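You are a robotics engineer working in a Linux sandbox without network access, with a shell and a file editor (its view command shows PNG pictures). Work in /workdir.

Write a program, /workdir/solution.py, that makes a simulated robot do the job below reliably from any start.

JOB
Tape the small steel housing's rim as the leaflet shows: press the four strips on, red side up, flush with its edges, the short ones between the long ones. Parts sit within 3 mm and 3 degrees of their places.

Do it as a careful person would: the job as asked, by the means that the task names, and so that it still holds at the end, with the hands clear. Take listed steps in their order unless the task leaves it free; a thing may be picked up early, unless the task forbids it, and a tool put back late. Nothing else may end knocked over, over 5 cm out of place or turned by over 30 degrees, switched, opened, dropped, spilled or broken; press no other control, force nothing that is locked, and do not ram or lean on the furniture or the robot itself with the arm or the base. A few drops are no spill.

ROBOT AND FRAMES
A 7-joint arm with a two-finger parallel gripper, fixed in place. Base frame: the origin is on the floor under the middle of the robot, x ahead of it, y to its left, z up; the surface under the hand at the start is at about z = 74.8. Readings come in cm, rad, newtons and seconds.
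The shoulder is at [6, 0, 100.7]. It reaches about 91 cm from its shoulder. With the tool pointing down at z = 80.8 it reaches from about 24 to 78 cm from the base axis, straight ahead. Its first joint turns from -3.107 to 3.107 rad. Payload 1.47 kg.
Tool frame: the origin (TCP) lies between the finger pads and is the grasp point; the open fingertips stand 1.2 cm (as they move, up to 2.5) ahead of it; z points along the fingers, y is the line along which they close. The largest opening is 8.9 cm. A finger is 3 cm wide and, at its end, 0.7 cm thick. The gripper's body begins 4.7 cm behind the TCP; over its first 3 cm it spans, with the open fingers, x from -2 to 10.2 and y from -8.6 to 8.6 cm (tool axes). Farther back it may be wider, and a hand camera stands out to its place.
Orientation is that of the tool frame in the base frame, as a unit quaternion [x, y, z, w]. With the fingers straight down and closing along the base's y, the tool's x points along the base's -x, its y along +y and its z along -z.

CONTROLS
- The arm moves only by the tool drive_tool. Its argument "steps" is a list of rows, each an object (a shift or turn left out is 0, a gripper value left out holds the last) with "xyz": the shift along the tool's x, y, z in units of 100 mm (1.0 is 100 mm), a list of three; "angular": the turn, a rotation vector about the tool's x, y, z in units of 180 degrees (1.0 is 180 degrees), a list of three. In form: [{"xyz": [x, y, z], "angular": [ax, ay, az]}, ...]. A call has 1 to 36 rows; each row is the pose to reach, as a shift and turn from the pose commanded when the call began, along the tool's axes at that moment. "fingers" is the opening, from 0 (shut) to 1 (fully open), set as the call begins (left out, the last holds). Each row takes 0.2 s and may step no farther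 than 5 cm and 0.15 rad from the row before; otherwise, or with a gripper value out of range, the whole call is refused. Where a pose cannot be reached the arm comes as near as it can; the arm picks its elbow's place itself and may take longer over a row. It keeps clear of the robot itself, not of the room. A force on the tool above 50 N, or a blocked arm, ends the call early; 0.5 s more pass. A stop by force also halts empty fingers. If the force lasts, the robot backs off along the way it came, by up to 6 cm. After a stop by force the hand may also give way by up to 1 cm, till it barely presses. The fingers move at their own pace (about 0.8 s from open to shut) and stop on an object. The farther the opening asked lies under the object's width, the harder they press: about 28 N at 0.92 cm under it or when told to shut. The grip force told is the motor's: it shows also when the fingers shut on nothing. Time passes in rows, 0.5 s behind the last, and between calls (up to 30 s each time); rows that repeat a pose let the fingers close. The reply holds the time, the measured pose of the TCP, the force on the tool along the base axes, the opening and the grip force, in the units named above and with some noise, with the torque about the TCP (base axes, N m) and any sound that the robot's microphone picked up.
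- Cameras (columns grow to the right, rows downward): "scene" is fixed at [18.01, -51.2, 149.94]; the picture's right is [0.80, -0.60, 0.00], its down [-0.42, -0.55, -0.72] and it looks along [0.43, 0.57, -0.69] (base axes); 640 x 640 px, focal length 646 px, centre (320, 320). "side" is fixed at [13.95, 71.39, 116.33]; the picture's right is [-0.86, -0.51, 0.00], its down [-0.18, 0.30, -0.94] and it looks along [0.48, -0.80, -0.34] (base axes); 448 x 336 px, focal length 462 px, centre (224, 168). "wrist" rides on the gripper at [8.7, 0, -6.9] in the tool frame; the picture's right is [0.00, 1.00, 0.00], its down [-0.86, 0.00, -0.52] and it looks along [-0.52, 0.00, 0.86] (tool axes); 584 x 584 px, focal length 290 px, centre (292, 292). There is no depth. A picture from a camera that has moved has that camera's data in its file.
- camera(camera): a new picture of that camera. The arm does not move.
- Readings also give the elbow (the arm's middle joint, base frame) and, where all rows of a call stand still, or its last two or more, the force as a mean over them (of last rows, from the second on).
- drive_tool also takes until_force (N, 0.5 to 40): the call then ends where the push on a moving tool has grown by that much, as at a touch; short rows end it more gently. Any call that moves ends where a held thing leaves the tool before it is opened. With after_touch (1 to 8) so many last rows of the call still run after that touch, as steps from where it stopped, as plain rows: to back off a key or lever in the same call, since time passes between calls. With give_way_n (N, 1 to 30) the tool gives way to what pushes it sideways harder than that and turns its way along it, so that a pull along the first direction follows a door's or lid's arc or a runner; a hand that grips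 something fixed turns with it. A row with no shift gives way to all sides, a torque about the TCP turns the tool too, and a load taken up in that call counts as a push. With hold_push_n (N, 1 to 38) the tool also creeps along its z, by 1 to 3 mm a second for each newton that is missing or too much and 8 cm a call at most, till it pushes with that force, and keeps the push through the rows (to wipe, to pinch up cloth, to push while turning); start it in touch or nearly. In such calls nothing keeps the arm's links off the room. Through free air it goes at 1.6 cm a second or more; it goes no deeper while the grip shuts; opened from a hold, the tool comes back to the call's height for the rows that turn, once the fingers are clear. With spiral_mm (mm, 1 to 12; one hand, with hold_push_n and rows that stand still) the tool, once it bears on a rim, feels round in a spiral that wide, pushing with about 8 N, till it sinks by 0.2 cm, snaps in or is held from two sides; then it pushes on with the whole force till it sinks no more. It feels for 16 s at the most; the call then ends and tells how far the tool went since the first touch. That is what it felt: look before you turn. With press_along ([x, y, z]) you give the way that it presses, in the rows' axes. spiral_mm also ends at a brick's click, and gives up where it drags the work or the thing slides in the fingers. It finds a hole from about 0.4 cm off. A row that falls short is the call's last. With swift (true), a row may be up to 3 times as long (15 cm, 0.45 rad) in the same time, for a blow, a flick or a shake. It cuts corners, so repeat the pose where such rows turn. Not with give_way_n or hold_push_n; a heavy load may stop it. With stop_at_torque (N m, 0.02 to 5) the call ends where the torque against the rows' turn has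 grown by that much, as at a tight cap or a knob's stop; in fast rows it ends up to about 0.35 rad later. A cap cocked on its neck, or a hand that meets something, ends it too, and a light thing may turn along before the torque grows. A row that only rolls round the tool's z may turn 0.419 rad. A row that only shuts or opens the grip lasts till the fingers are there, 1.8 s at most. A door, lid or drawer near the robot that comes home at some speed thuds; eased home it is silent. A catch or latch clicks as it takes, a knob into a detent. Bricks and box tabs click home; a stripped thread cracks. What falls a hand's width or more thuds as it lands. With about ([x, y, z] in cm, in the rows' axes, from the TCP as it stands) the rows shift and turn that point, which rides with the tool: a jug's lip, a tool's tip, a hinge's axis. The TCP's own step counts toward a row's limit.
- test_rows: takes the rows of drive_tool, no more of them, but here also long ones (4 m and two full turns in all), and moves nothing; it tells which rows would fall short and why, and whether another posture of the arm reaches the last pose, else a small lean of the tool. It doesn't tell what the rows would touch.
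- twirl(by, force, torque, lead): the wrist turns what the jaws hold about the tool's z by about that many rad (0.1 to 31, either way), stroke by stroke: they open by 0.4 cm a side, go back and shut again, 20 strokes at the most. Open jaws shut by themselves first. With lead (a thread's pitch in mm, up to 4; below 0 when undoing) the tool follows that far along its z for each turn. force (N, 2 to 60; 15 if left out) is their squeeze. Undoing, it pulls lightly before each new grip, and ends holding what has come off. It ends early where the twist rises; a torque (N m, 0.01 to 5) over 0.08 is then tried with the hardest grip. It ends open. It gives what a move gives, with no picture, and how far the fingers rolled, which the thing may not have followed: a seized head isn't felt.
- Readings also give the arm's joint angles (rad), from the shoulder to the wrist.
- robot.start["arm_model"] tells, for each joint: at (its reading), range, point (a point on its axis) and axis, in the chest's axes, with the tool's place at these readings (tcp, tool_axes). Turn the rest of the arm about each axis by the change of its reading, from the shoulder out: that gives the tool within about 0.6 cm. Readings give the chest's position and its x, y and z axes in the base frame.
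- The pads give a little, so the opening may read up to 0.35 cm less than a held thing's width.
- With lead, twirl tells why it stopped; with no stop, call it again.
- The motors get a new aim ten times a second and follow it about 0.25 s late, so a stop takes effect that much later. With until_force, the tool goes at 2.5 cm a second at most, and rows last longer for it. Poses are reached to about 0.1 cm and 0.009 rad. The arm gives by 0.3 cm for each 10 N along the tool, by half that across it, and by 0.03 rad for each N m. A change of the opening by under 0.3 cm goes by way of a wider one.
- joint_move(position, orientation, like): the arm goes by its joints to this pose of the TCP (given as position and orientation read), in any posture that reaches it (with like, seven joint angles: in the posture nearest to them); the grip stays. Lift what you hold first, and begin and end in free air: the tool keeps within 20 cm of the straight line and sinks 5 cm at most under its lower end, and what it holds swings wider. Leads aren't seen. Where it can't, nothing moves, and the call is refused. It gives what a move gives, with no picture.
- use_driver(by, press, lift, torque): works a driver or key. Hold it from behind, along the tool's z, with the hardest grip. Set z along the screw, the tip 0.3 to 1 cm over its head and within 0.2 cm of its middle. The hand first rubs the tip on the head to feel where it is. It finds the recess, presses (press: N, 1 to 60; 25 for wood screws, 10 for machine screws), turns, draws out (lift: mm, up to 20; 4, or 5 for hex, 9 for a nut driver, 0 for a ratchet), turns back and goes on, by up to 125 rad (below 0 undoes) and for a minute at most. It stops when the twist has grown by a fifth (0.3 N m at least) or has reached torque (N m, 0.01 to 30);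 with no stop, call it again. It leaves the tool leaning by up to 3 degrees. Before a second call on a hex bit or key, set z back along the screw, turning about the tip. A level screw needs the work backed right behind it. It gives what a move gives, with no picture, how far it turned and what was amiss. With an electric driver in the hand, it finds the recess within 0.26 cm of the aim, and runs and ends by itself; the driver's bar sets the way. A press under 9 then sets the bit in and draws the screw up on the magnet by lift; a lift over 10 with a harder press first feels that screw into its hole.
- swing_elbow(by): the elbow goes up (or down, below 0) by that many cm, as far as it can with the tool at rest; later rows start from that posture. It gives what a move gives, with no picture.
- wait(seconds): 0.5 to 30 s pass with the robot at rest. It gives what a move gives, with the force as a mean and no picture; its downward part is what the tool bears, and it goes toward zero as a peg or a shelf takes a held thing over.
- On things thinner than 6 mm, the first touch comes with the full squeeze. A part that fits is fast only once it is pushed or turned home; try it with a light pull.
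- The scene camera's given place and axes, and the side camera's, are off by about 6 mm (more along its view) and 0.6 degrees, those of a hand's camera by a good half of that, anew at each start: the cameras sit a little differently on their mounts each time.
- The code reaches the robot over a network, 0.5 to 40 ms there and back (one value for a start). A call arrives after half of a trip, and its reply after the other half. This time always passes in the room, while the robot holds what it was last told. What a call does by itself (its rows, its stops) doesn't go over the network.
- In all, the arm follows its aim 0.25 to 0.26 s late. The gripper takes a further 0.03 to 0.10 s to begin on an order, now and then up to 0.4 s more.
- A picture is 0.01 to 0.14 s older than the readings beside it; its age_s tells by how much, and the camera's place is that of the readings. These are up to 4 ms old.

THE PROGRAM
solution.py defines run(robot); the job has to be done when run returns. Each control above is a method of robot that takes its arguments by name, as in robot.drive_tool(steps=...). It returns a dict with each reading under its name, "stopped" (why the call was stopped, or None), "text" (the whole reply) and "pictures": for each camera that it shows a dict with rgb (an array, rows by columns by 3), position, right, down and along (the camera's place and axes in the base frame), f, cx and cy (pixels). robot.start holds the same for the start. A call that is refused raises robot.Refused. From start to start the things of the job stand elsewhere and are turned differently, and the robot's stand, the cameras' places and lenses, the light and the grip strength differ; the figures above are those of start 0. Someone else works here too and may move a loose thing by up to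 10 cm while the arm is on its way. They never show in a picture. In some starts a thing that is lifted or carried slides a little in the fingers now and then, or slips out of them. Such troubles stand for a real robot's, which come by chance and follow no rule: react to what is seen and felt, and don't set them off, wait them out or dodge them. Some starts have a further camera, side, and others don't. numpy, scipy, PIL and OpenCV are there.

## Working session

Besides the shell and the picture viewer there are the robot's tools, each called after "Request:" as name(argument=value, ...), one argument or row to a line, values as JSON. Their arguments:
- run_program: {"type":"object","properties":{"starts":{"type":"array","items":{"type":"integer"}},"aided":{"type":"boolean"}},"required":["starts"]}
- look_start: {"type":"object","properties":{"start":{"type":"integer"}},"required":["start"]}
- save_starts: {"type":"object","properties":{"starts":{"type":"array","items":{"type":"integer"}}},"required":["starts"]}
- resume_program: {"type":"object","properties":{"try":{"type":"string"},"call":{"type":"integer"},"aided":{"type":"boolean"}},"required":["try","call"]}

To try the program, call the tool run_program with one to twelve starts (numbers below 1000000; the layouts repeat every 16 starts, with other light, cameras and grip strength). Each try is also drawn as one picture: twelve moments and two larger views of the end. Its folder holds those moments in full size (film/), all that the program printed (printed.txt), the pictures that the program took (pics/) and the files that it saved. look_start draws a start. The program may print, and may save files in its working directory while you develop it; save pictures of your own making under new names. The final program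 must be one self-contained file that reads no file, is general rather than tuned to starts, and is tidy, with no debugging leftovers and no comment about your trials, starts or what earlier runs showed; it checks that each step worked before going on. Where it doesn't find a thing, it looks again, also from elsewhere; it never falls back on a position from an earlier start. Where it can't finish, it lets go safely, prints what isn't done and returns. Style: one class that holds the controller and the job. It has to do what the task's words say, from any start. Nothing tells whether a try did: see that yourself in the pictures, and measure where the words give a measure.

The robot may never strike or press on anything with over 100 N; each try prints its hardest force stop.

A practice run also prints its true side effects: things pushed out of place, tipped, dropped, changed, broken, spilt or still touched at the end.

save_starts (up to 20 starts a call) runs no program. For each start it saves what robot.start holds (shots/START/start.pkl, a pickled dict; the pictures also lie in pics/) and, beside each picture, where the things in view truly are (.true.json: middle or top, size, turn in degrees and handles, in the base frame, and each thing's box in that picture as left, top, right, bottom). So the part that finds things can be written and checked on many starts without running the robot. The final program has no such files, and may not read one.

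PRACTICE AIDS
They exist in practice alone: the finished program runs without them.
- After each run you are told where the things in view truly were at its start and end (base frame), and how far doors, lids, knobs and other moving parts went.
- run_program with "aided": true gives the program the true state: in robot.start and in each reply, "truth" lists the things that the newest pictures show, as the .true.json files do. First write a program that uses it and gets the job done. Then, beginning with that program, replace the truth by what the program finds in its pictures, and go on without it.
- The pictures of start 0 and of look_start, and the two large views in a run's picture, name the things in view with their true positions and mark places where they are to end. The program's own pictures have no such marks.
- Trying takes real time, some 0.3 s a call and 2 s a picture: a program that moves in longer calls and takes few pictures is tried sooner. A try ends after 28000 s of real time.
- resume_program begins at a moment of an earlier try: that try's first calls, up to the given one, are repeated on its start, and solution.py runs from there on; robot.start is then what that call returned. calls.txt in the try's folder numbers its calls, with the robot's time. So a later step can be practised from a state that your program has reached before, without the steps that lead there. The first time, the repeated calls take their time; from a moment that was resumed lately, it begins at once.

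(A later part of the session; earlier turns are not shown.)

```bash
cd /workdir; python3 -c "
import pickle, numpy as np
from scipy.spatial.transform import Rotation as R
np.set_printoptions(precision=3,suppress=True,linewidth=200)
for s in range(16):
    d=pickle.load(open(f'shots/{s}/start.pkl','rb'))
    M=R.from_quat(d['orientation']).as_matrix(); p=np.array(d['position'])
    w=d['pictures']['wrist']
    print(s,M.T@(w['position']-p),M.T@w['along'],M.T@w['right'],'scene',d['pictures']['scene']['position'],'side',d['pictures']['side']['position'],d['chest position'], d['joint angles'])
"
```

```text
0 [ 8.74  0.05 -6.93] [-0.517  0.002  0.856] [ 0.     1.    -0.002] scene [ 18.01 -51.2  149.94] side [ 13.95  71.39 116.33] [-0.01, -0.0, 100.7] [0.96, -0.321, -0.649, 2.138, -0.201, 1.269, -2.747]
1 [ 8.58  0.01 -6.96] [-0.516  0.001  0.856] [ 0.001  1.    -0.001] scene [ 27.11 -68.72 146.45] side [ 42.25  74.94 129.35] [0.02, -0.0, 100.7] [-0.934, -0.457, -0.021, 2.3, -0.01, 1.297, 2.192]
2 [ 8.76  -0.092 -6.92 ] [-0.517 -0.002  0.856] [-0.001  1.     0.001] scene [ -8.15  71.68 159.69] side [ 41.4  -82.52 122.19] [-0.0, -0.0, 100.7] [-0.686, -0.162, 0.035, 2.023, 0.005, 1.281, 2.487]
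3 [ 8.73  -0.054 -6.95 ] [-0.516  0.003  0.857] [ 0.002  1.    -0.002] scene [ 32.24 -45.85 164.87] side [ 16.35  98.73 141.74] [0.0, -0.01, 100.71] [1.487, -0.99, -0.801, 2.084, -0.665, 1.808, -2.353]
4 [ 8.8   0.01 -6.94] [-0.516  0.     0.857] [0.001 1.    0.001] scene [ 23.53 -49.86 152.5 ] side [ 12.69  78.49 115.06] [-0.01, -0.01, 100.68] [1.541, -0.714, -0.984, 2.18, -0.583, 1.435, -2.36]
5 [ 8.73 -0.08 -6.91] [-0.517  0.     0.856] [0.002 1.    0.001] scene [ 39.59 -76.33 136.77] side [ -4.84  51.16 111.31] [-0.0, 0.01, 100.68] [0.953, -0.246, -0.372, 2.124, -0.094, 1.25, -2.52]
6 [ 8.73 -0.05 -6.93] [-0.517 -0.001  0.856] [-0.001  1.     0.001] scene [ 11.63  37.29 156.06] side [ 30.38 -78.37 128.48] [0.02, -0.01, 100.7] [-0.73, -0.222, 0.129, 1.876, 0.028, 1.485, 2.536]
7 [ 8.64  0.08 -6.94] [-0.517  0.001  0.856] [ 0.     1.    -0.001] scene [ 62.16  59.96 149.99] side [  7.81  60.87 119.36] [0.0, -0.01, 100.7] [1.723, -1.011, -1.232, 1.874, -0.934, 1.679, -2.552]
8 [ 8.59  0.05 -6.95] [-0.516  0.     0.857] [0.001 1.    0.   ] scene [  0.82 -84.21 152.07] side [-16.1   97.4  125.32] [0.01, -0.02, 100.68] [-0.895, -0.237, 0.531, 1.946, 0.12, 1.403, 2.744]
9 [ 8.66  0.1  -6.94] [-0.516 -0.001  0.856] [-0.     1.     0.001] scene [ 40.44  53.84 152.6 ] side [ 21.78 -82.62 125.5 ] [0.0, -0.01, 100.7] [-0.803, -0.487, -0.014, 2.335, -0.007, 1.293, 2.328]
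10 [ 8.74 -0.02 -6.99] [-0.517 -0.001  0.856] [-0.001  1.     0.001] scene [  6.53  90.62 164.57] side [  9.06 -63.08 108.31] [-0.01, -0.01, 100.69] [-0.768, -0.246, 0.007, 2.154, 0.002, 1.234, 2.381]
11 [ 8.62 -0.08 -6.93] [-0.519 -0.001  0.855] [-0.001  1.     0.001] scene [ 25.65  67.32 146.29] side [-32.93 -63.64 138.37] [-0.0, -0.01, 100.71] [-0.702, -0.232, 0.14, 1.939, 0.031, 1.433, 2.571]
12 [ 8.56 -0.02 -6.94] [-0.518  0.     0.855] [0.001 1.    0.   ] scene [ 26.02 -49.08 161.96] side [ -12.98 -101.56  115.07] [0.02, -0.02, 100.72] [0.585, -0.119, -0.024, 1.944, -0.003, 1.314, -2.581]
13 [ 8.6  -0.11 -6.93] [-0.517  0.     0.856] [-0.001  1.    -0.001] scene [  6.51 -63.03 179.67] side [ 34.62 116.79 135.08] [0.01, 0.0, 100.72] [1.447, -0.609, -0.831, 2.093, -0.438, 1.496, -2.391]
14 [ 8.59 -0.05 -6.96] [-0.517  0.     0.856] [0.001 1.    0.   ] scene [ 22.96  69.47 142.42] side [  5.37 -98.48 127.85] [-0.0, 0.01, 100.7] [1.161, -0.895, -0.787, 2.1, -0.595, 1.733, -2.649]
15 [ 8.75  -0.022 -6.92 ] [-0.517  0.     0.856] [-0.002  1.    -0.002] scene [  1.31 -46.58 135.95] side [-12.9   94.31 141.43] [0.0, -0.0, 100.69] [1.143, -0.258, -0.578, 2.011, -0.145, 1.349, -2.529]
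```

Request:
look_start(
  start=7,
)

```text
time_s: 0.0
position: [52.16, -5.14, 101.36]
orientation: [0.0, 1.0, 0.0, 0.0]
force: [0.0, -0.2, 0.4]
moment: [-0.01, 0.03, 0.0]
width: 8.88
gripper_force: 0.0
joint angles: [1.723, -1.011, -1.232, 1.874, -0.934, 1.679, -2.552]
elbow: [14.58, -22.89, 117.78]
chest position: [0.0, -0.01, 100.7]
chest axes: [[1.0, 0.0004, 0.0], [-0.0004, 1.0, 0.0], [0.0, 0.0, 1.0]]
pictures: runs/002_start7/pics/000_scene.png, runs/002_start7/pics/000_wrist.png, runs/002_start7/pics/000_side.png
```

View /workdir/runs/002_start7/pics/000_wrist.png

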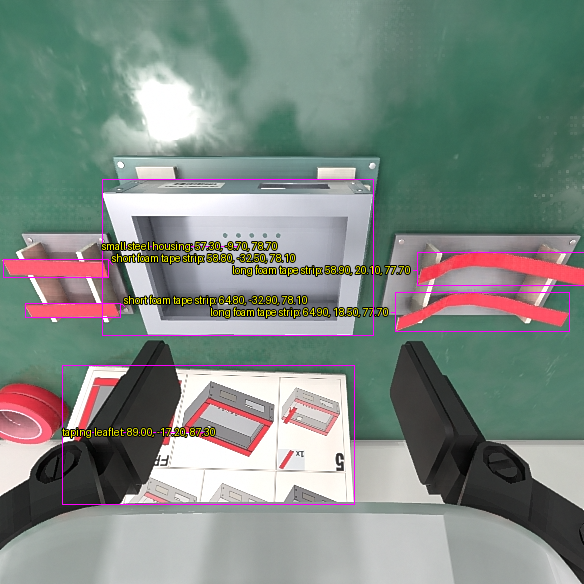

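```bash
mkdir -p /workdir/dev && cd /workdir/dev && cat > lib.py <<'E'
import numpy as np, cv2, pickle, json
from scipy.spatial.transform import Rotation as Rot
np.set_printoptions(precision=3,suppress=True,linewidth=200)
def down(yaw, lean=(0,0,0)):
    """tool pointing down, tool x at heading yaw (deg)"""
    a=np.radians(yaw); x=np.array([np.cos(a),np.sin(a),0]); z=np.array([0,0,-1.]); y=np.cross(z,x)
    return Rot.from_rotvec(np.radians(lean)).as_matrix()@np.column_stack([x,y,z])
class H:
    def __init__(s,robot):
        s.r=robot; s.last=robot.start; s.truth=robot.start.get('truth'); s.n=0
    def upd(s,d):
        if 'position' in d: s.last=d
        if d.get('truth'): s.truth=d['truth']
        return d
    @property
    def p(s): return np.array(s.last['position'],float)
    @property
    def R(s): return Rot.from_quat(s.last['orientation']).as_matrix()
    def path(s,poses,**kw):
        p0,R0=s.p,s.R
        rows=[{'xyz':list(map(float,R0.T@(np.array(p)-p0)/10)),'angular':list(map(float,Rot.from_matrix(R0.T@R).as_rotvec()/np.pi))} for p,R in poses]
        return s.upd(s.r.drive_tool(steps=rows,**kw))
    def go(s,p=None,R=None,step=3.0,astep=0.12,hold=0,**kw):
        p=s.p if p is None else np.array(p,float); R=s.R if R is None else R
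        while True:
            p0,R0=s.p,s.R; rv=Rot.from_matrix(R0.T@R).as_rotvec()
            n=max(1,int(np.ceil(np.linalg.norm(p-p0)/step)),int(np.ceil(np.linalg.norm(rv)/astep)))
            m=min(n,36-hold)
            poses=[(p0+(p-p0)*i/n,R0@Rot.from_rotvec(rv*i/n).as_matrix()) for i in range(1,m+1)]
            if m==n: poses+=[poses[-1]]*hold
            d=s.path(poses,**kw)
            if m==n or d['stopped']: return d
    def jm(s,p,R,**kw):
        return s.upd(s.r.joint_move(position=list(map(float,p)),orientation=list(map(float,Rot.from_matrix(R).as_quat())),**kw))
    def grip(s,w,n=3):
        return s.upd(s.r.drive_tool(steps=[{}]*n,fingers=float(np.clip(w/8.9,0,1))))
    def cam(s,c,name=None):
        d=s.upd(s.r.camera(camera=c)); pic=d['pictures'][c]
        if name:
            cv2.imwrite(f'x_{name}.png',np.ascontiguousarray(pic['rgb'][...,::-1]))
            pickle.dump(dict(pic=pic,p=s.p,R=s.R,width=s.last['width'],truth=d.get('truth')),open(f'x_{name}.pkl','wb'))
        return pic
    def say(s,tag=''):
        d=s.last; print(tag,'t',d['time_s'],'p',d['position'],'q',d['orientation'],'F',d['force'],'w',d['width'],'g',d['gripper_force'],'stop',d['stopped'],'j',d.get('joint angles'))
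    def things(s,key=''):
        return [t for t in s.truth if key in t['name']]
    def tsay(s,key='strip'):
        for t in s.things(key): print('    ',t['name'][:5],t['centre'],t['size'],t['yaw'],t['tilt'],t['foot_top_z'])
E
cat > mk.sh <<'E'
#!/bin/bash
cat /workdir/dev/lib.py /workdir/dev/$1 > /workdir/solution.py
E
chmod +x mk.sh
cat > e1.py <<'E'
def run(robot):
    h=H(robot); print(type(h.truth)); h.tsay('')
    d=h.go([50,25,92],down(180),fingers=1); print(d['text']); print(d.keys(), list(d['pictures']))
    h.cam('wrist','a')
    d=h.go([60,25,84],down(180)); h.say(); h.cam('wrist','b')
    d=h.go([58,25,84],down(180,(0,-25,0))); h.say(); h.cam('wrist','b2')
    h.go([60,25,95],down(180))
    d=h.go([58,-4.7,90],down(180)); h.say(); h.cam('wrist','c')
    h.go([60,-27.5,92],down(180)); h.say()
    d=h.go([60,-27.5,84],down(180)); h.say(); h.cam('wrist','d')
    h.go([60,-27.5,95],down(180)); h.say()
    d=h.jm([58.9,25,95],down(90)); h.say(); print(d['text'])
    h.go([58.9,25,85],down(90)); h.say(); h.cam('wrist','e')
    h.grip(1.9,5); h.say(); h.cam('wrist','f'); h.cam('side','g')
    h.go([58.9,25,95],down(90))
E
./mk.sh e1.py
```

```text
(no output)
```

Request:
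run_program(
  starts=[0],
  aided=true,
)

```text
start 0: the program ran to its end; ended at 23 s after 20 calls; force stops 0; side effects: none; picture: runs/003_start0/film.png
truly, at the start (base frame, cm): long foam tape strip middle [58.9, 25.1, 77.7], turned -90.0 degrees; long foam tape strip middle [64.9, 23.5, 77.7], turned -90.0 degrees; short foam tape strip middle [58.8, -27.5, 78.1], turned -91.0 degrees; short foam tape strip middle [64.8, -27.9, 78.1], turned -88.0 degrees; small steel housing middle [57.3, -4.7, 78.7], turned -90.0 degrees
truly, at the end (base frame, cm): long foam tape strip middle [58.9, 25.1, 77.7], turned -90.0 degrees; long foam tape strip middle [64.9, 23.5, 77.7], turned -90.0 degrees; short foam tape strip middle [58.8, -27.5, 78.1], turned -91.0 degrees; short foam tape strip middle [64.8, -27.9, 78.1], turned -88.0 degrees; small steel housing middle [57.3, -4.7, 78.7], turned -90.0 degrees
-4.7, 78.7] [24.0, 16.0, 7.0] -90.0 0 [75.2, 82.2]
time_s: 2.0
position: [50.06, 24.72, 92.09]
orientation: [0.0, 1.0, -0.001, 0.0]
force: [0.6, -0.9, -0.2]
moment: [-0.01, 0.03, 0.0]
width: 8.88
gripper_force: 0.2
joint angles: [1.042, 0.19, -0.56, 1.977, 0.119, 1.007, -2.714]
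elbow: [13.23, 7.57, 128.61]
joints allow a turn about the tool's z of: [6.283, -0.349]
chest position: [-0.01, -0.0, 100.7]
chest axes: [[1.0, 0.0, -0.0001], [0.0, 1.0, 0.0], [0.0001, 0.0, 1.0]]
dict_keys(['stopped', 'text', 'time_s', 'position', 'orientation', 'force', 'moment', 'width', 'gripper_force', 'joint angles', 'elbow', "joints allow a turn about the tool's z of", 'chest position', 'chest axes', 'truth', 'pictures']) []
 t 3.8 p [59.71, 25.35, 83.84] q [0.0, 1.0, 0.0, -0.001] F [-0.1, 0.2, -0.8] w 8.88 g 0.1 stop None j [0.846, 0.609, -0.497, 1.655, 0.339, 0.965, -2.911]
 t 5.3 p [58.15, 24.98, 84.27] q [-0.001, 0.977, 0.002, 0.215] F [0.2, 0.2, 0.3] w 8.88 g 0.1 stop None j [1.178, 0.436, -0.698, 2.152, 0.171, 0.278, -2.719]
 t 9.6 p [58.0, -4.77, 90.01] q [0.0, 1.0, -0.002, 0.001] F [0.0, 0.0, 0.1] w 8.88 g 0.1 stop None j [-0.74, 0.309, 0.709, 1.934, -0.246, 0.983, -3.06]
 t 11.8 p [59.88, -27.59, 91.95] q [0.0, 1.0, 0.003, -0.001] F [0.4, 1.6, 0.1] w 8.88 g 0.0 stop None j [-1.319, 1.1, 1.478, 1.426, -1.086, 1.557, -3.063]
 t 13.0 p [60.04, -27.71, 83.96] q [0.001, 1.0, -0.003, -0.001] F [-0.7, 0.0, 0.3] w 8.88 g 0.1 stop None j [-1.328, 1.189, 1.388, 1.515, -1.18, 1.424, -3.019]
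 t 14.4 p [59.87, -27.49, 95.12] q [-0.001, 1.0, 0.001, -0.001] F [0.6, 0.2, 0.2] w 8.88 g 0.1 stop None j [-1.302, 1.11, 1.56, 1.368, -1.115, 1.653, -3.061]
 t 17.7 p [58.94, 24.92, 94.98] q [0.708, 0.706, -0.001, 0.0] F [-0.5, 0.5, -0.1] w 8.88 g 0.0 stop None j [-0.332, 0.649, 1.052, 1.529, -0.576, 1.306, -0.778]
time_s: 17.7
position: [58.94, 24.92, 94.98]
orientation: [0.708, 0.706, -0.001, 0.0]
force: [-0.5, 0.5, -0.1]
moment: [0.01, 0.01, -0.03]
width: 8.88
gripper_force: 0.0
joint angles: [-0.332, 0.649, 1.052, 1.529, -0.576, 1.306, -0.778]
elbow: [26.24, -2.18, 122.36]
chest position: [-0.01, -0.0, 100.7]
chest axes: [[1.0, 0.0001, 0.0], [-0.0001, 1.0, 0.0], [0.0, 0.0, 1.0]]
 t 19.0 p [58.92, 25.12, 84.88] q [0.708, 0.707, -0.001, 0.0] F [0.7, 0.1, 0.5] w 8.88 g 0.1 stop None j [-0.293, 0.75, 0.946, 1.66, -0.672, 1.093, -0.717]
 t 21.3 p [58.87, 25.17, 84.87] q [0.705, 0.709, 0.002, 0.0] F [1.0, -0.9, 0.7] w 1.87 g 0.0 stop None j [-0.298, 0.747, 0.949, 1.669, -0.672, 1.082, -0.723]
```

```bash
cd /workdir; ls runs/003_start0 runs/003_start0/*/; cat runs/003_start0/calls.txt | head -30; cat > dev/mont.py <<'E'
import sys,cv2,numpy as np
# usage: mont.py out cols size files...
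out,cols,size=sys.argv[1],int(sys.argv[2]),int(sys.argv[3]); ims=[]
for f in sys.argv[4:]:
    crop=None
    if '@' in f: f,c=f.split('@'); crop=list(map(int,c.split(',')))
    im=cv2.imread(f)
    if crop: im=im[crop[1]:crop[3],crop[0]:crop[2]]
    k=size/max(im.shape[:2]); im=cv2.resize(im,None,fx=k,fy=k,interpolation=cv2.INTER_CUBIC if k>1 else cv2.INTER_AREA)
    ims.append((im,f.split('/')[-1]))
Hh=max(i.shape[0] for i,_ in ims); W=max(i.shape[1] for i,_ in ims); o=[]
for im,n in ims:
    c=np.zeros((Hh,W,3),np.uint8); c[:im.shape[0],:im.shape[1]]=im; cv2.putText(c,n,(3,14),0,0.45,(0,255,255),1); o.append(c)
while len(o)%cols: o.append(np.zeros_like(o[0]))
cv2.imwrite(out,np.vstack([np.hstack(o[i:i+cols]) for i in range(0,len(o),cols)]))
E
d=runs/003_start0; python3 dev/mont.py v.png 3 584 $(find $d -name 'x_[a-f]*.png' | sort | tail -6)
```

```text
runs/003_start0:
calls.txt
film
film.png
pics
printed.txt
solution.py
x_a.pkl
x_a.png
x_b.pkl
x_b.png
x_b2.pkl
x_b2.png
x_c.pkl
x_c.png
x_d.pkl
x_d.png
x_e.pkl
x_e.png
x_f.pkl
x_f.png
x_g.pkl
x_g.png

runs/003_start0/film/:
00_0s.png
01_0s.png
02_5s.png
03_5s.png
04_12s.png
05_12s.png
06_18s.png
07_18s.png
08_23s.png
09_23s.png
10_23s.png
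11_23s.png

runs/003_start0/pics/:
000_scene.json
000_scene.png
000_side.json
000_side.png
000_wrist.json
000_wrist.png
002_wrist.json
002_wrist.png
004_wrist.json
004_wrist.png
007_wrist.json
007_wrist.png
010_wrist.json
010_wrist.png
014_wrist.json
014_wrist.png
019_wrist.json
019_wrist.png
021_wrist.json
021_wrist.png
022_side.json
022_side.png
1 2.0 s drive_tool
2 2.0 s camera
3 3.8 s drive_tool
4 3.8 s camera
5 5.3 s drive_tool
6 5.3 s camera
7 6.7 s drive_tool
8 9.6 s drive_tool
9 9.6 s camera
10 11.8 s drive_tool
11 13.0 s drive_tool
12 13.0 s camera
13 14.4 s drive_tool
14 17.7 s joint_move
15 19.0 s drive_tool
16 19.1 s camera
17 21.3 s drive_tool
18 21.3 s camera
19 21.4 s camera
20 22.8 s drive_tool
```

View /workdir/v.png

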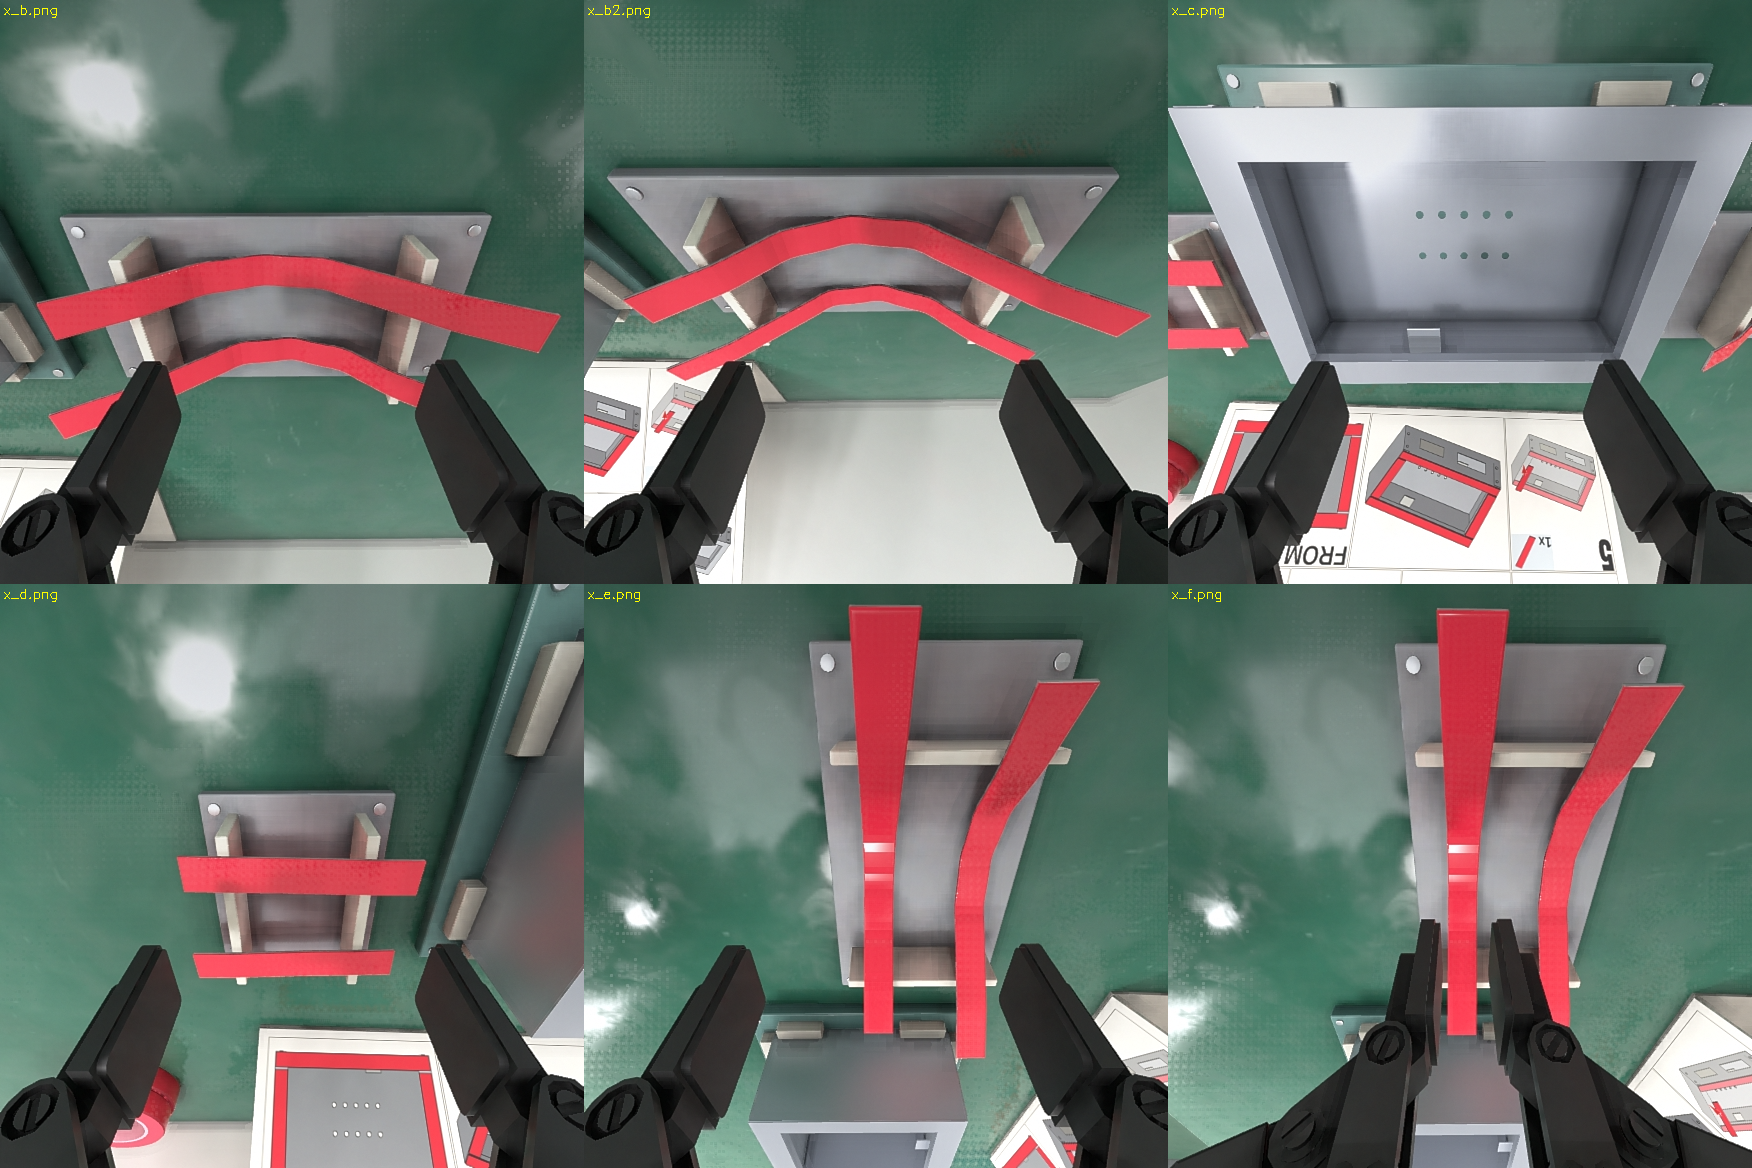

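```bash
cd /workdir; cat > dev/geo.py <<'E'
import numpy as np, pickle, cv2
np.set_printoptions(precision=2,suppress=True,linewidth=200)
def load(f): return pickle.load(open(f,'rb'))
def ray(pic,u,v):
    return np.array(pic['along'])+np.multiply.outer((np.asarray(u)-pic['cx'])/pic['f'],pic['right'])+np.multiply.outer((np.asarray(v)-pic['cy'])/pic['f'],pic['down'])
def hit(pic,u,v,ax,val):
    r=ray(pic,u,v); t=(val-pic['position'][ax])/r[...,ax]; return pic['position']+r*t[...,None]
def proj(pic,P):
    d=np.asarray(P)-pic['position']; z=d@pic['along']; return np.stack([pic['cx']+pic['f']*(d@pic['right'])/z,pic['cy']+pic['f']*(d@pic['down'])/z],-1)
def red(rgb):
    r=rgb.astype(float); return (r[...,0]-np.maximum(r[...,1],r[...,2]))/(r[...,0]+10)>0.35
E
python3 - <<'E'
import sys; sys.path.insert(0,'dev')
from geo import *
d=load('runs/003_start0/x_e.pkl'); pic=d['pic']; m=red(pic['rgb'])
for v in range(25,450,20):
    xs=np.where(m[v,255:345])[0]+255
    if len(xs):
        w=xs.max()-xs.min()+1; dep=1.9*290/w; print(v,w,pic['position']+ray(pic,xs.mean(),v)*dep)
d=load('runs/003_start0/x_c.pkl'); pic=d['pic']
for u,v in [(300,107),(300,161),(70,161),(528,161),(300,362),(300,383),(122,383),(475,383)]: print(u,v,hit(pic,np.array(u),np.array(v),2,82.2))
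d=load('runs/003_start0/x_b.pkl'); pic=d['pic']
for u,v in [(62,217),(490,215),(125,376),(430,376)]: print(u,v,hit(pic,np.array(u),np.array(v),2,75.5))
for u,v in [(110,262),(122,262),(425,260),(438,260)]: print(u,v,hit(pic,np.array(u),np.array(v),2,78))
d=load('runs/003_start0/x_d.pkl'); pic=d['pic']
for u,v in [(216,250),(228,250),(368,250),(380,250),(178,273),(426,277)]: print(u,v,hit(pic,np.array(u),np.array(v),2,78))
E
```

```text
25 73 [59.1  35.94 81.74]
45 71 [59.08 35.54 81.73]
65 67 [59.09 35.16 81.42]
85 64 [59.08 34.71 81.24]
105 60 [59.09 34.22 80.87]
125 57 [59.09 33.67 80.64]
145 54 [59.08 33.05 80.38]
165 50 [59.06 32.33 79.86]
185 47 [59.05 31.54 79.52]
205 42 [59.05 30.49 78.52]
225 39 [59.03 29.39 78.  ]
245 35 [59.   27.95 76.99]
265 32 [59.51 26.37 76.21]
285 30 [58.98 24.78 75.83]
305 30 [58.98 23.7  76.49]
325 29 [58.95 22.23 76.63]
345 29 [58.95 21.1  77.31]
365 31 [58.95 20.88 78.88]
385 31 [58.95 19.83 79.51]
405 31 [58.95 18.78 80.14]
425 31 [58.95 17.73 80.78]
445 31 [58.95 16.68 81.41]
300 107 [48.93 -4.36 82.2 ]
300 161 [51.05 -4.33 82.2 ]
70 161 [ 51.05 -15.06  82.2 ]
528 161 [51.06  6.27 82.2 ]
300 362 [63.87 -4.16 82.2 ]
300 383 [65.97 -4.13 82.2 ]
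122 383 [ 66.   -17.19  82.2 ]
475 383 [65.95  8.66 82.2 ]
62 217 [55.55 13.19 75.5 ]
490 215 [55.46 35.97 75.5 ]
125 376 [67.51 12.98 75.5 ]
430 376 [67.56 35.74 75.5 ]
110 262 [57.01 16.61 78.  ]
122 262 [57.01 17.19 78.  ]
425 260 [56.92 31.86 78.  ]
438 260 [56.92 32.49 78.  ]
216 250 [ 56.74 -31.27  78.  ]
228 250 [ 56.74 -30.7   78.  ]
368 250 [ 56.74 -24.03  78.  ]
380 250 [ 56.74 -23.46  78.  ]
178 273 [ 57.97 -33.34  78.  ]
426 277 [ 58.2  -20.93  78.  ]
```

```bash
cd /workdir/dev && cat > e2.py <<'E'
def run(robot):
    h=H(robot)
    h.jm([50.3,-4.7,95],down(90)); h.grip(0,5); h.say()
    # touch rim with shut fingers, then at 1.2
    for w in (0,1.0,1.9):
        h.go([50.3+(0 if w<1 else w/2+.3),-4.7,86],down(90),hold=2); h.grip(w,3); h.say('above')
        d=h.go([h.p[0],-4.7,83.5],down(90),step=0.15,until_force=2); h.say(f'touch {w}'); print(d['text'].split('\n')[0])
        h.upd(robot.wait(seconds=0.5)); h.say()
        h.go(h.p+[0,0,2])
    h.go([50,10,95],down(90))
    h.go([58.9,24.5,90],down(90),hold=2); h.grip(3.2)
    h.go([58.9,24.5,80],down(90),hold=2); h.say(); h.go([58.9,24.5,80],down(90),hold=2); h.say(); h.cam('wrist','a')
    h.go([58.9,24.5,77],down(90),step=0.15,until_force=2); h.say('plate')
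    h.go(h.p+[0,0,0.2],hold=2); h.say(); h.cam('wrist','b'); h.tsay()
    h.grip(1.6,5); h.say('grip'); h.cam('wrist','c');h.tsay()
    h.go(h.p+[0,0,4],step=1,hold=2); h.say(); h.cam('wrist','d'); h.cam('side','d2');h.tsay()
    h.go(h.p+[0,0,10],step=1,hold=2); h.say(); h.cam('wrist','e'); h.cam('side','e2'); h.cam('scene','e3');h.tsay()
E
./mk.sh e2.py
```

```text
(no output)
```

Request:
run_program(
  starts=[0],
  aided=true,
)

```text
start 0: the program ran to its end; ended at 47 s after 35 calls; force stops 0; side effects: rim long is still touched; picture: runs/004_start0/film.png
truly, at the start (base frame, cm): long foam tape strip middle [58.9, 25.1, 77.7], turned -90.0 degrees; long foam tape strip middle [64.9, 23.5, 77.7], turned -90.0 degrees; short foam tape strip middle [58.8, -27.5, 78.1], turned -91.0 degrees; short foam tape strip middle [64.8, -27.9, 78.1], turned -88.0 degrees; small steel housing middle [57.3, -4.7, 78.7], turned -90.0 degrees
truly, at the end (base frame, cm): long foam tape strip middle [59.0, 23.3, 85.5], turned -90.0 degrees; long foam tape strip middle [64.9, 23.5, 77.7], turned -90.0 degrees; short foam tape strip middle [58.8, -27.5, 78.1], turned -91.0 degrees; short foam tape strip middle [64.8, -27.9, 78.1], turned -88.0 degrees; small steel housing middle [57.3, -4.7, 78.7], turned -90.0 degrees
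.8
 t 25.9 p [51.49, -4.54, 84.74] q [0.707, 0.707, 0.001, -0.001] F [0.5, 0.0, -0.4] w 1.89 g 0.0 stop None j [-0.016, 0.131, -0.086, 2.257, 0.021, 0.756, -1.688]
 t 33.6 p [58.76, 24.55, 80.05] q [0.706, 0.708, -0.001, -0.001] F [1.2, 0.1, 0.2] w 3.17 g 0.1 stop None j [0.304, 0.579, 0.152, 1.749, -0.112, 0.824, -1.065]
 t 34.8 p [58.94, 24.58, 80.07] q [0.706, 0.708, 0.0, 0.0] F [-0.5, -0.4, -0.5] w 3.17 g 0.0 stop None j [0.304, 0.583, 0.152, 1.742, -0.112, 0.826, -1.065]
plate t 39.3 p [59.03, 24.32, 77.26] q [0.706, 0.708, 0.0, 0.0] F [0.2, 0.2, 0.1] w 3.17 g 0.0 stop stopped in row 20: the force on the tool changed by as much as was asked; the commanded pose now lies on the row's line, as far along as the tool got j [0.302, 0.634, 0.147, 1.747, -0.122, 0.77, -1.063]
 t 40.5 p [59.06, 24.3, 77.55] q [0.706, 0.708, 0.0, 0.0] F [-0.4, 0.5, 0.1] w 3.17 g 0.1 stop None j [0.3, 0.628, 0.147, 1.749, -0.122, 0.773, -1.065]
     long  [58.9, 25.1, 77.7] [23.8, 1.9, 0.2] -90.0 7 [74.8, 80.7]
     long  [64.9, 23.5, 77.7] [23.8, 1.9, 0.2] -90.0 7 [74.8, 80.7]
     short [58.8, -27.5, 78.1] [11.4, 1.9, 0.2] -91.0 0 [77.9, 78.2]
     short [64.8, -27.9, 78.1] [11.4, 1.9, 0.2] -88.0 0 [77.9, 78.2]
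grip t 42.3 p [59.06, 24.3, 77.55] q [0.71, 0.705, 0.0, 0.0] F [0.3, 0.1, 0.1] w 1.93 g 8.3 stop None j [0.302, 0.628, 0.145, 1.749, -0.12, 0.773, -1.056]
     long  [59.0, 25.2, 77.7] [23.8, 1.9, 0.2] -90.0 7 [74.8, 80.7]
     long  [64.9, 23.5, 77.7] [23.8, 1.9, 0.2] -90.0 7 [74.8, 80.7]
     short [58.8, -27.5, 78.1] [11.4, 1.9, 0.2] -91.0 0 [77.9, 78.2]
     short [64.8, -27.9, 78.1] [11.4, 1.9, 0.2] -88.0 0 [77.9, 78.2]
 t 44.1 p [59.09, 24.41, 81.5] q [0.71, 0.705, 0.001, -0.001] F [0.6, -1.0, 0.3] w 1.93 g 8.6 stop None j [0.295, 0.562, 0.157, 1.73, -0.11, 0.859, -1.063]
     long  [59.2, 25.3, 77.8] [23.8, 1.9, 0.2] -90.0 7 [75.6, 80.0]
     long  [64.9, 23.5, 77.7] [23.8, 1.9, 0.2] -90.0 7 [74.8, 80.7]
     short [58.8, -27.5, 78.1] [11.4, 1.9, 0.2] -91.0 0 [77.9, 78.2]
     short [64.8, -27.9, 78.1] [11.4, 1.9, 0.2] -88.0 0 [77.9, 78.2]
 t 47.2 p [58.86, 24.3, 91.53] q [0.71, 0.705, 0.001, -0.001] F [0.4, -0.8, -0.6] w 1.93 g 8.2 stop None j [0.281, 0.422, 0.18, 1.639, -0.082, 1.087, -1.08]
     long  [59.0, 23.3, 85.5] [23.8, 1.9, 0.2] -90.0 7 [81.1, 90.0]
     long  [64.9, 23.5, 77.7] [23.8, 1.9, 0.2] -90.0 7 [74.8, 80.7]
     short [58.8, -27.5, 78.1] [11.4, 1.9, 0.2] -91.0 0 [77.9, 78.2]
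     short [64.8, -27.9, 78.1] [11.4, 1.9, 0.2] -88.0 0 [77.9, 78.2]
```

```bash
cd /workdir; d=runs/004_start0; cut -c1-130 $d/printed.txt | head -16; python3 dev/mont.py v.png 3 500 $d/x_c.png $d/x_d.png $d/x_e.png $d/x_d2.png@20,120,280,320 $d/x_e2.png@20,80,280,280 $d/x_e3.png@170,90,390,320
```

```text
 t 4.3 p [50.33, -4.69, 95.0] q [0.708, 0.706, 0.001, 0.002] F [0.1, -0.1, -0.6] w 0.0 g 21.7 stop None j [-0.009, -0.063, -0.094,
above t 7.2 p [50.01, -4.66, 86.06] q [0.705, 0.709, -0.001, 0.0] F [0.3, 0.4, 0.0] w 0.0 g 21.6 stop None j [-0.01, 0.063, -0.094
touch 0 t 10.2 p [50.24, -4.65, 84.65] q [0.705, 0.709, -0.001, 0.0] F [-0.8, 0.5, 0.2] w 0.0 g 22.0 stop stopped in row 12: the f
time_s: 10.2
 t 11.2 p [50.19, -4.74, 84.64] q [0.708, 0.706, -0.001, 0.0] F [0.5, 0.7, -0.1] w 0.0 g 22.1 stop None j [-0.012, 0.096, -0.094, 
above t 14.6 p [51.16, -4.85, 85.94] q [0.706, 0.708, -0.001, -0.001] F [0.3, 0.9, 0.7] w 0.99 g 0.0 stop None j [-0.014, 0.101, -
touch 1.0 t 17.7 p [51.25, -4.71, 84.69] q [0.705, 0.709, -0.001, -0.001] F [-0.2, 0.5, -0.1] w 0.99 g 0.2 stop stopped in row 13:
time_s: 17.7
 t 18.7 p [51.17, -4.61, 84.68] q [0.705, 0.709, -0.001, -0.001] F [0.0, -0.4, 0.2] w 0.99 g 0.1 stop None j [-0.012, 0.124, -0.08
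above t 21.9 p [51.5, -4.63, 85.96] q [0.707, 0.707, -0.002, 0.0] F [0.4, -0.2, -0.2] w 1.89 g 0.1 stop None j [-0.012, 0.11, -0.0
touch 1.9 t 24.8 p [51.57, -4.58, 84.72] q [0.707, 0.707, 0.001, -0.001] F [-0.5, 0.7, 1.0] w 1.89 g 0.1 stop stopped in row 12: t
time_s: 24.8
 t 25.9 p [51.49, -4.54, 84.74] q [0.707, 0.707, 0.001, -0.001] F [0.5, 0.0, -0.4] w 1.89 g 0.0 stop None j [-0.016, 0.131, -0.086
 t 33.6 p [58.76, 24.55, 80.05] q [0.706, 0.708, -0.001, -0.001] F [1.2, 0.1, 0.2] w 3.17 g 0.1 stop None j [0.304, 0.579, 0.152, 
 t 34.8 p [58.94, 24.58, 80.07] q [0.706, 0.708, 0.0, 0.0] F [-0.5, -0.4, -0.5] w 3.17 g 0.0 stop None j [0.304, 0.583, 0.152, 1.7
plate t 39.3 p [59.03, 24.32, 77.26] q [0.706, 0.708, 0.0, 0.0] F [0.2, 0.2, 0.1] w 3.17 g 0.0 stop stopped in row 20: the force o
```

View /workdir/v.png

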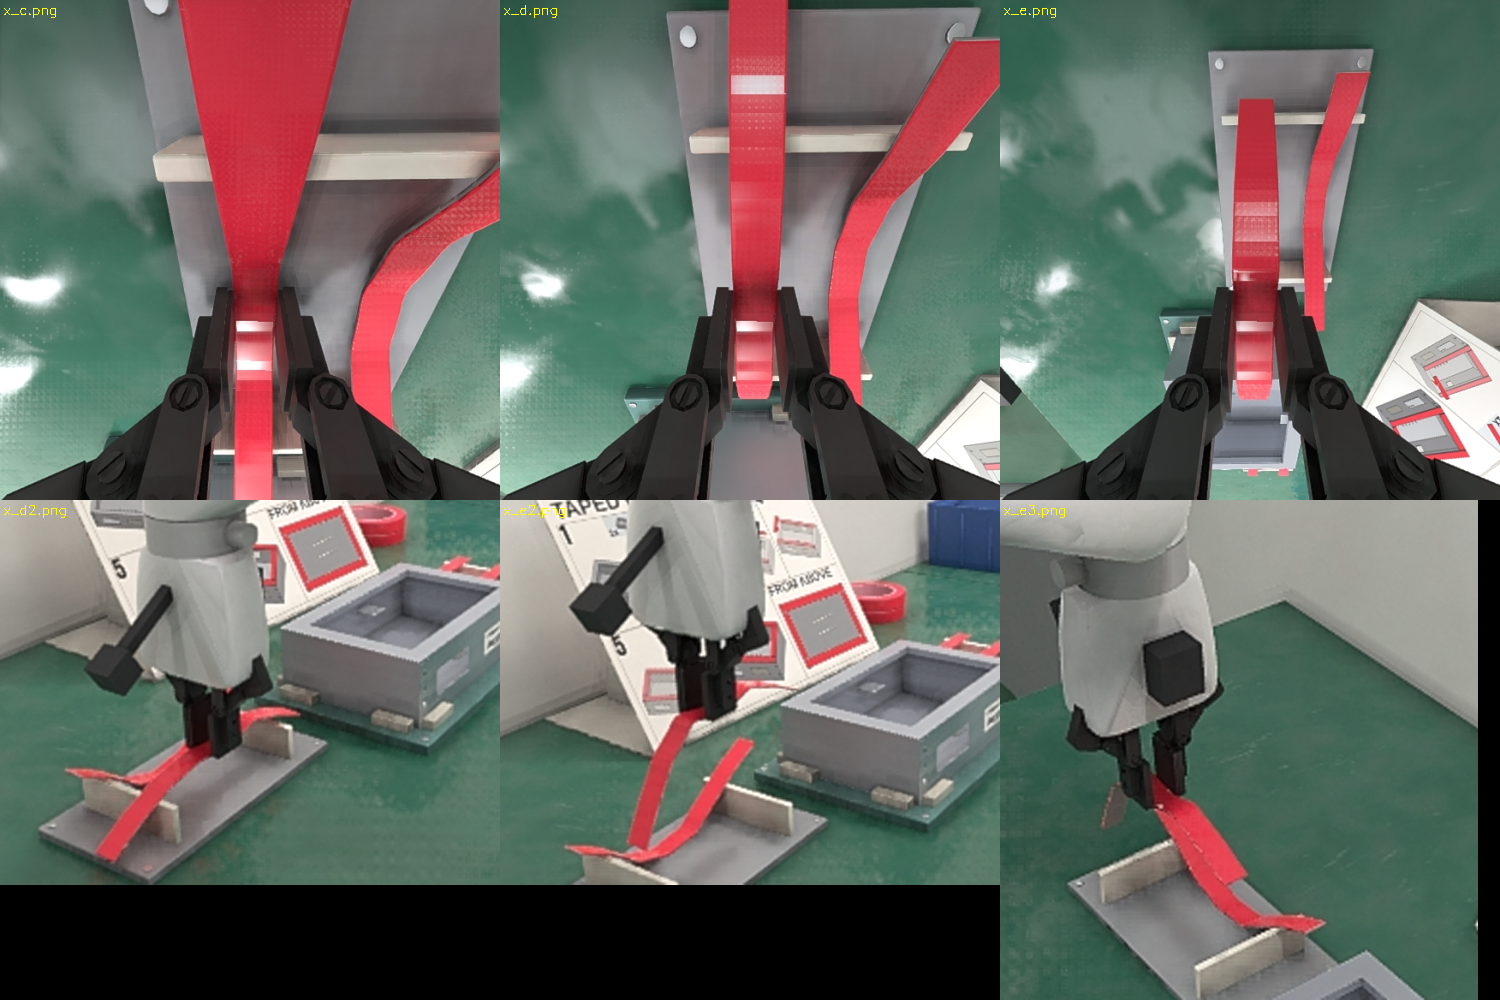

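```bash
cd /workdir/dev && cat > e3.py <<'E'
def run(robot):
    h=H(robot)
    for i in range(4): h.upd(robot.wait(seconds=0.5)); print('wait',h.p,h.last['orientation'])
    for i in range(4): h.upd(robot.drive_tool(steps=[{}])); print('zero',h.p,h.last['orientation'])
    for i in range(3): h.cam('side'); print('cam',h.p,h.last['orientation'])
    for i in range(6): h.upd(robot.drive_tool(steps=[{'xyz':[0.002,0,0]}]*2)); print('tiny',h.p,h.last['orientation'])
    h.go([55,20,97],down(90))
    h.go([50.3,-5.3,97],down(90),step=2,hold=5); h.go([50.3,-5.3,97],down(90),hold=3); h.cam('wrist','a'); h.cam('scene','a2'); h.tsay('long')
    for i,z in enumerate((92,90,88,86.5)):
        h.go([50.3,-5.3,z],down(90),step=0.4,hold=2); print(h.p,h.last['force']); h.cam('wrist',f'b{i}'); h.cam('scene',f'c{i}'); h.tsay('long')
E
./mk.sh e3.py
```

```text
(no output)
```

Request:
resume_program(
  try="runs/004_start0",
  call=35,
  aided=true,
)

```text
start 0: the program ran to its end; ended at 77 s after 34 calls; force stops 0; side effects: rim long is still touched; picture: runs/005_start0/film.png
truly, at the start (base frame, cm): long foam tape strip middle [58.9, 25.1, 77.7], turned -90.0 degrees; long foam tape strip middle [64.9, 23.5, 77.7], turned -90.0 degrees; short foam tape strip middle [58.8, -27.5, 78.1], turned -91.0 degrees; short foam tape strip middle [64.8, -27.9, 78.1], turned -88.0 degrees; small steel housing middle [57.3, -4.7, 78.7], turned -90.0 degrees
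truly, at the end (base frame, cm): long foam tape strip middle [50.3, -4.2, 83.6], turned -90.0 degrees; long foam tape strip middle [64.9, 23.5, 77.7], turned -90.0 degrees; short foam tape strip middle [58.8, -27.5, 78.1], turned -91.0 degrees; short foam tape strip middle [64.8, -27.9, 78.1], turned -88.0 degrees; small steel housing middle [57.3, -4.7, 78.7], turned -90.0 degrees; taping leaflet middle [88.0, -10.5, 87.3], turned -93.0 degrees
wait [58.9  24.25 91.49] [0.71, 0.705, -0.001, 0.0]
wait [58.9  24.24 91.49] [0.71, 0.705, -0.001, 0.0]
wait [58.9  24.24 91.49] [0.71, 0.705, -0.001, 0.0]
wait [58.9  24.24 91.49] [0.71, 0.705, -0.001, 0.0]
zero [58.9  24.24 91.49] [0.71, 0.705, -0.001, 0.0]
zero [58.9  24.25 91.49] [0.71, 0.705, -0.001, 0.0]
zero [58.9  24.25 91.49] [0.71, 0.705, -0.001, 0.0]
zero [58.9  24.24 91.49] [0.71, 0.705, -0.001, 0.0]
cam [58.9  24.24 91.49] [0.71, 0.705, -0.001, 0.0]
cam [58.9  24.24 91.49] [0.71, 0.705, -0.001, 0.0]
cam [58.9  24.24 91.49] [0.71, 0.705, -0.001, 0.0]
tiny [58.9  24.24 91.49] [0.71, 0.705, -0.001, 0.0]
tiny [58.79 24.37 91.49] [0.71, 0.705, -0.001, 0.0]
tiny [58.85 24.42 91.5 ] [0.71, 0.705, -0.001, 0.0]
tiny [58.85 24.41 91.5 ] [0.71, 0.705, -0.001, 0.0]
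tiny [58.85 24.41 91.5 ] [0.71, 0.705, -0.001, 0.0]
tiny [58.92 24.52 91.47] [0.71, 0.705, -0.001, 0.0]
     long  [50.4, -6.3, 91.1] [23.8, 1.9, 0.2] -90.0 7 [86.6, 95.5]
     long  [64.9, 23.5, 77.7] [23.8, 1.9, 0.2] -90.0 7 [74.8, 80.7]
[50.2  -5.37 91.92] [0.2, -0.3, 0.1]
     long  [50.2, -5.9, 86.3] [23.8, 1.9, 0.2] -90.0 7 [82.2, 90.5]
     long  [64.9, 23.5, 77.7] [23.8, 1.9, 0.2] -90.0 7 [74.8, 80.7]
[50.17 -5.39 90.01] [0.4, 0.0, -1.0]
     long  [50.2, -5.0, 85.4] [23.8, 1.9, 0.2] -90.0 7 [82.2, 88.6]
     long  [64.9, 23.5, 77.7] [23.8, 1.9, 0.2] -90.0 7 [74.8, 80.7]
[50.37 -5.2  88.03] [-0.8, -0.1, 0.0]
     long  [50.4, -4.3, 84.4] [23.8, 1.9, 0.2] -90.0 7 [82.2, 86.6]
     long  [64.9, 23.5, 77.7] [23.8, 1.9, 0.2] -90.0 7 [74.8, 80.7]
[50.33 -5.3  86.5 ] [0.2, -0.3, -0.6]
     long  [50.3, -4.2, 83.6] [23.8, 1.9, 0.2] -90.0 7 [82.2, 85.1]
     long  [64.9, 23.5, 77.7] [23.8, 1.9, 0.2] -90.0 7 [74.8, 80.7]
```

```bash
cd /workdir; d=runs/005_start0; c=@220,230,420,450; python3 dev/mont.py v.png 5 380 $d/x_a2.png$c $d/x_c0.png$c $d/x_c1.png$c $d/x_c2.png$c $d/x_c3.png$c $d/x_a.png $d/x_b?.png
```

```text
(no output)
```

View /workdir/v.png

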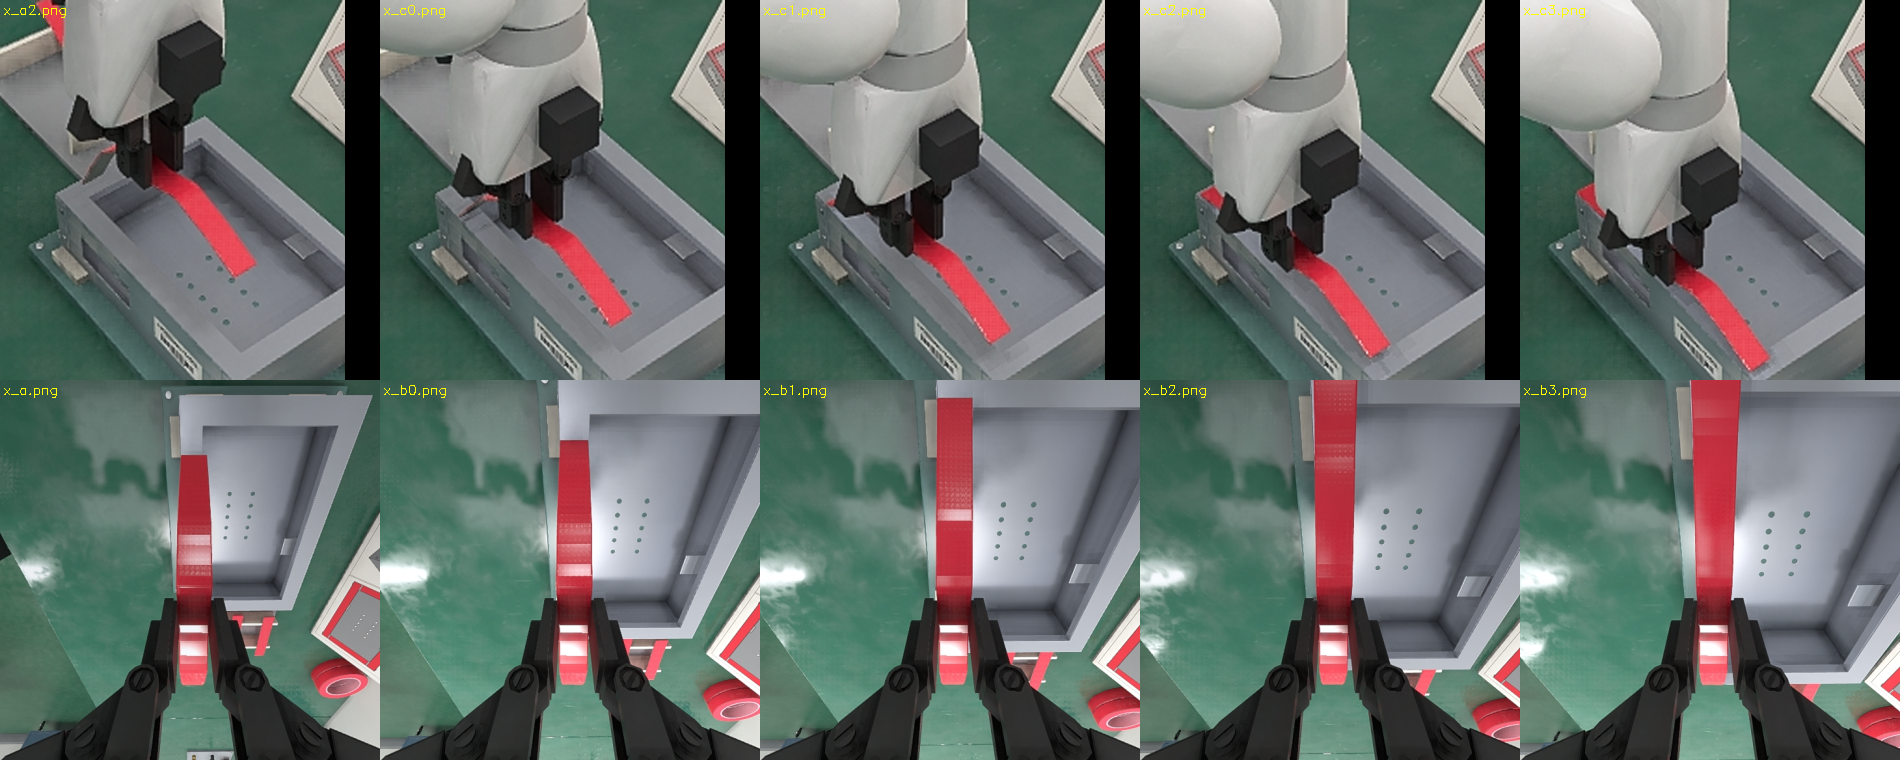

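```bash
cd /workdir/dev && cat > e4.py <<'E'
def L(h,tag,name=None):
    h.cam('scene',name); t=[t for t in h.things('long') if t['centre'][0]<56]; d=h.last
    print(tag,h.p,d['force'],d['width'],d['gripper_force'],[(a['centre'],a['yaw'],a['tilt'],a['foot_top_z']) for a in t])
def run(robot):
    h=H(robot)
    h.go([50.3,-5.3,84],down(90),step=0.15,until_force=2); L(h,'touch','a2'); h.cam('wrist','a')
    h.grip(2.6); L(h,'open'); h.cam('wrist','b')
    h.go(h.p+[0,0,8]); L(h,'up','c2'); h.cam('wrist','c')
    h.upd(robot.wait(seconds=20))
    # push it lengthwise with shut fingers, from its -y end
    h.grip(0.5)
    h.go([50.3,-20,90]); h.go([50.3,-20,84],hold=2); L(h,'beside')
    h.go([50.3,-18.3,84],step=0.15,until_force=3); L(h,'pushed','d2')
    h.go(h.p+[0,-1,0]); h.go(h.p+[0,0,6]); L(h,'up','e2')
E
./mk.sh e4.py
```

```text
(no output)
```

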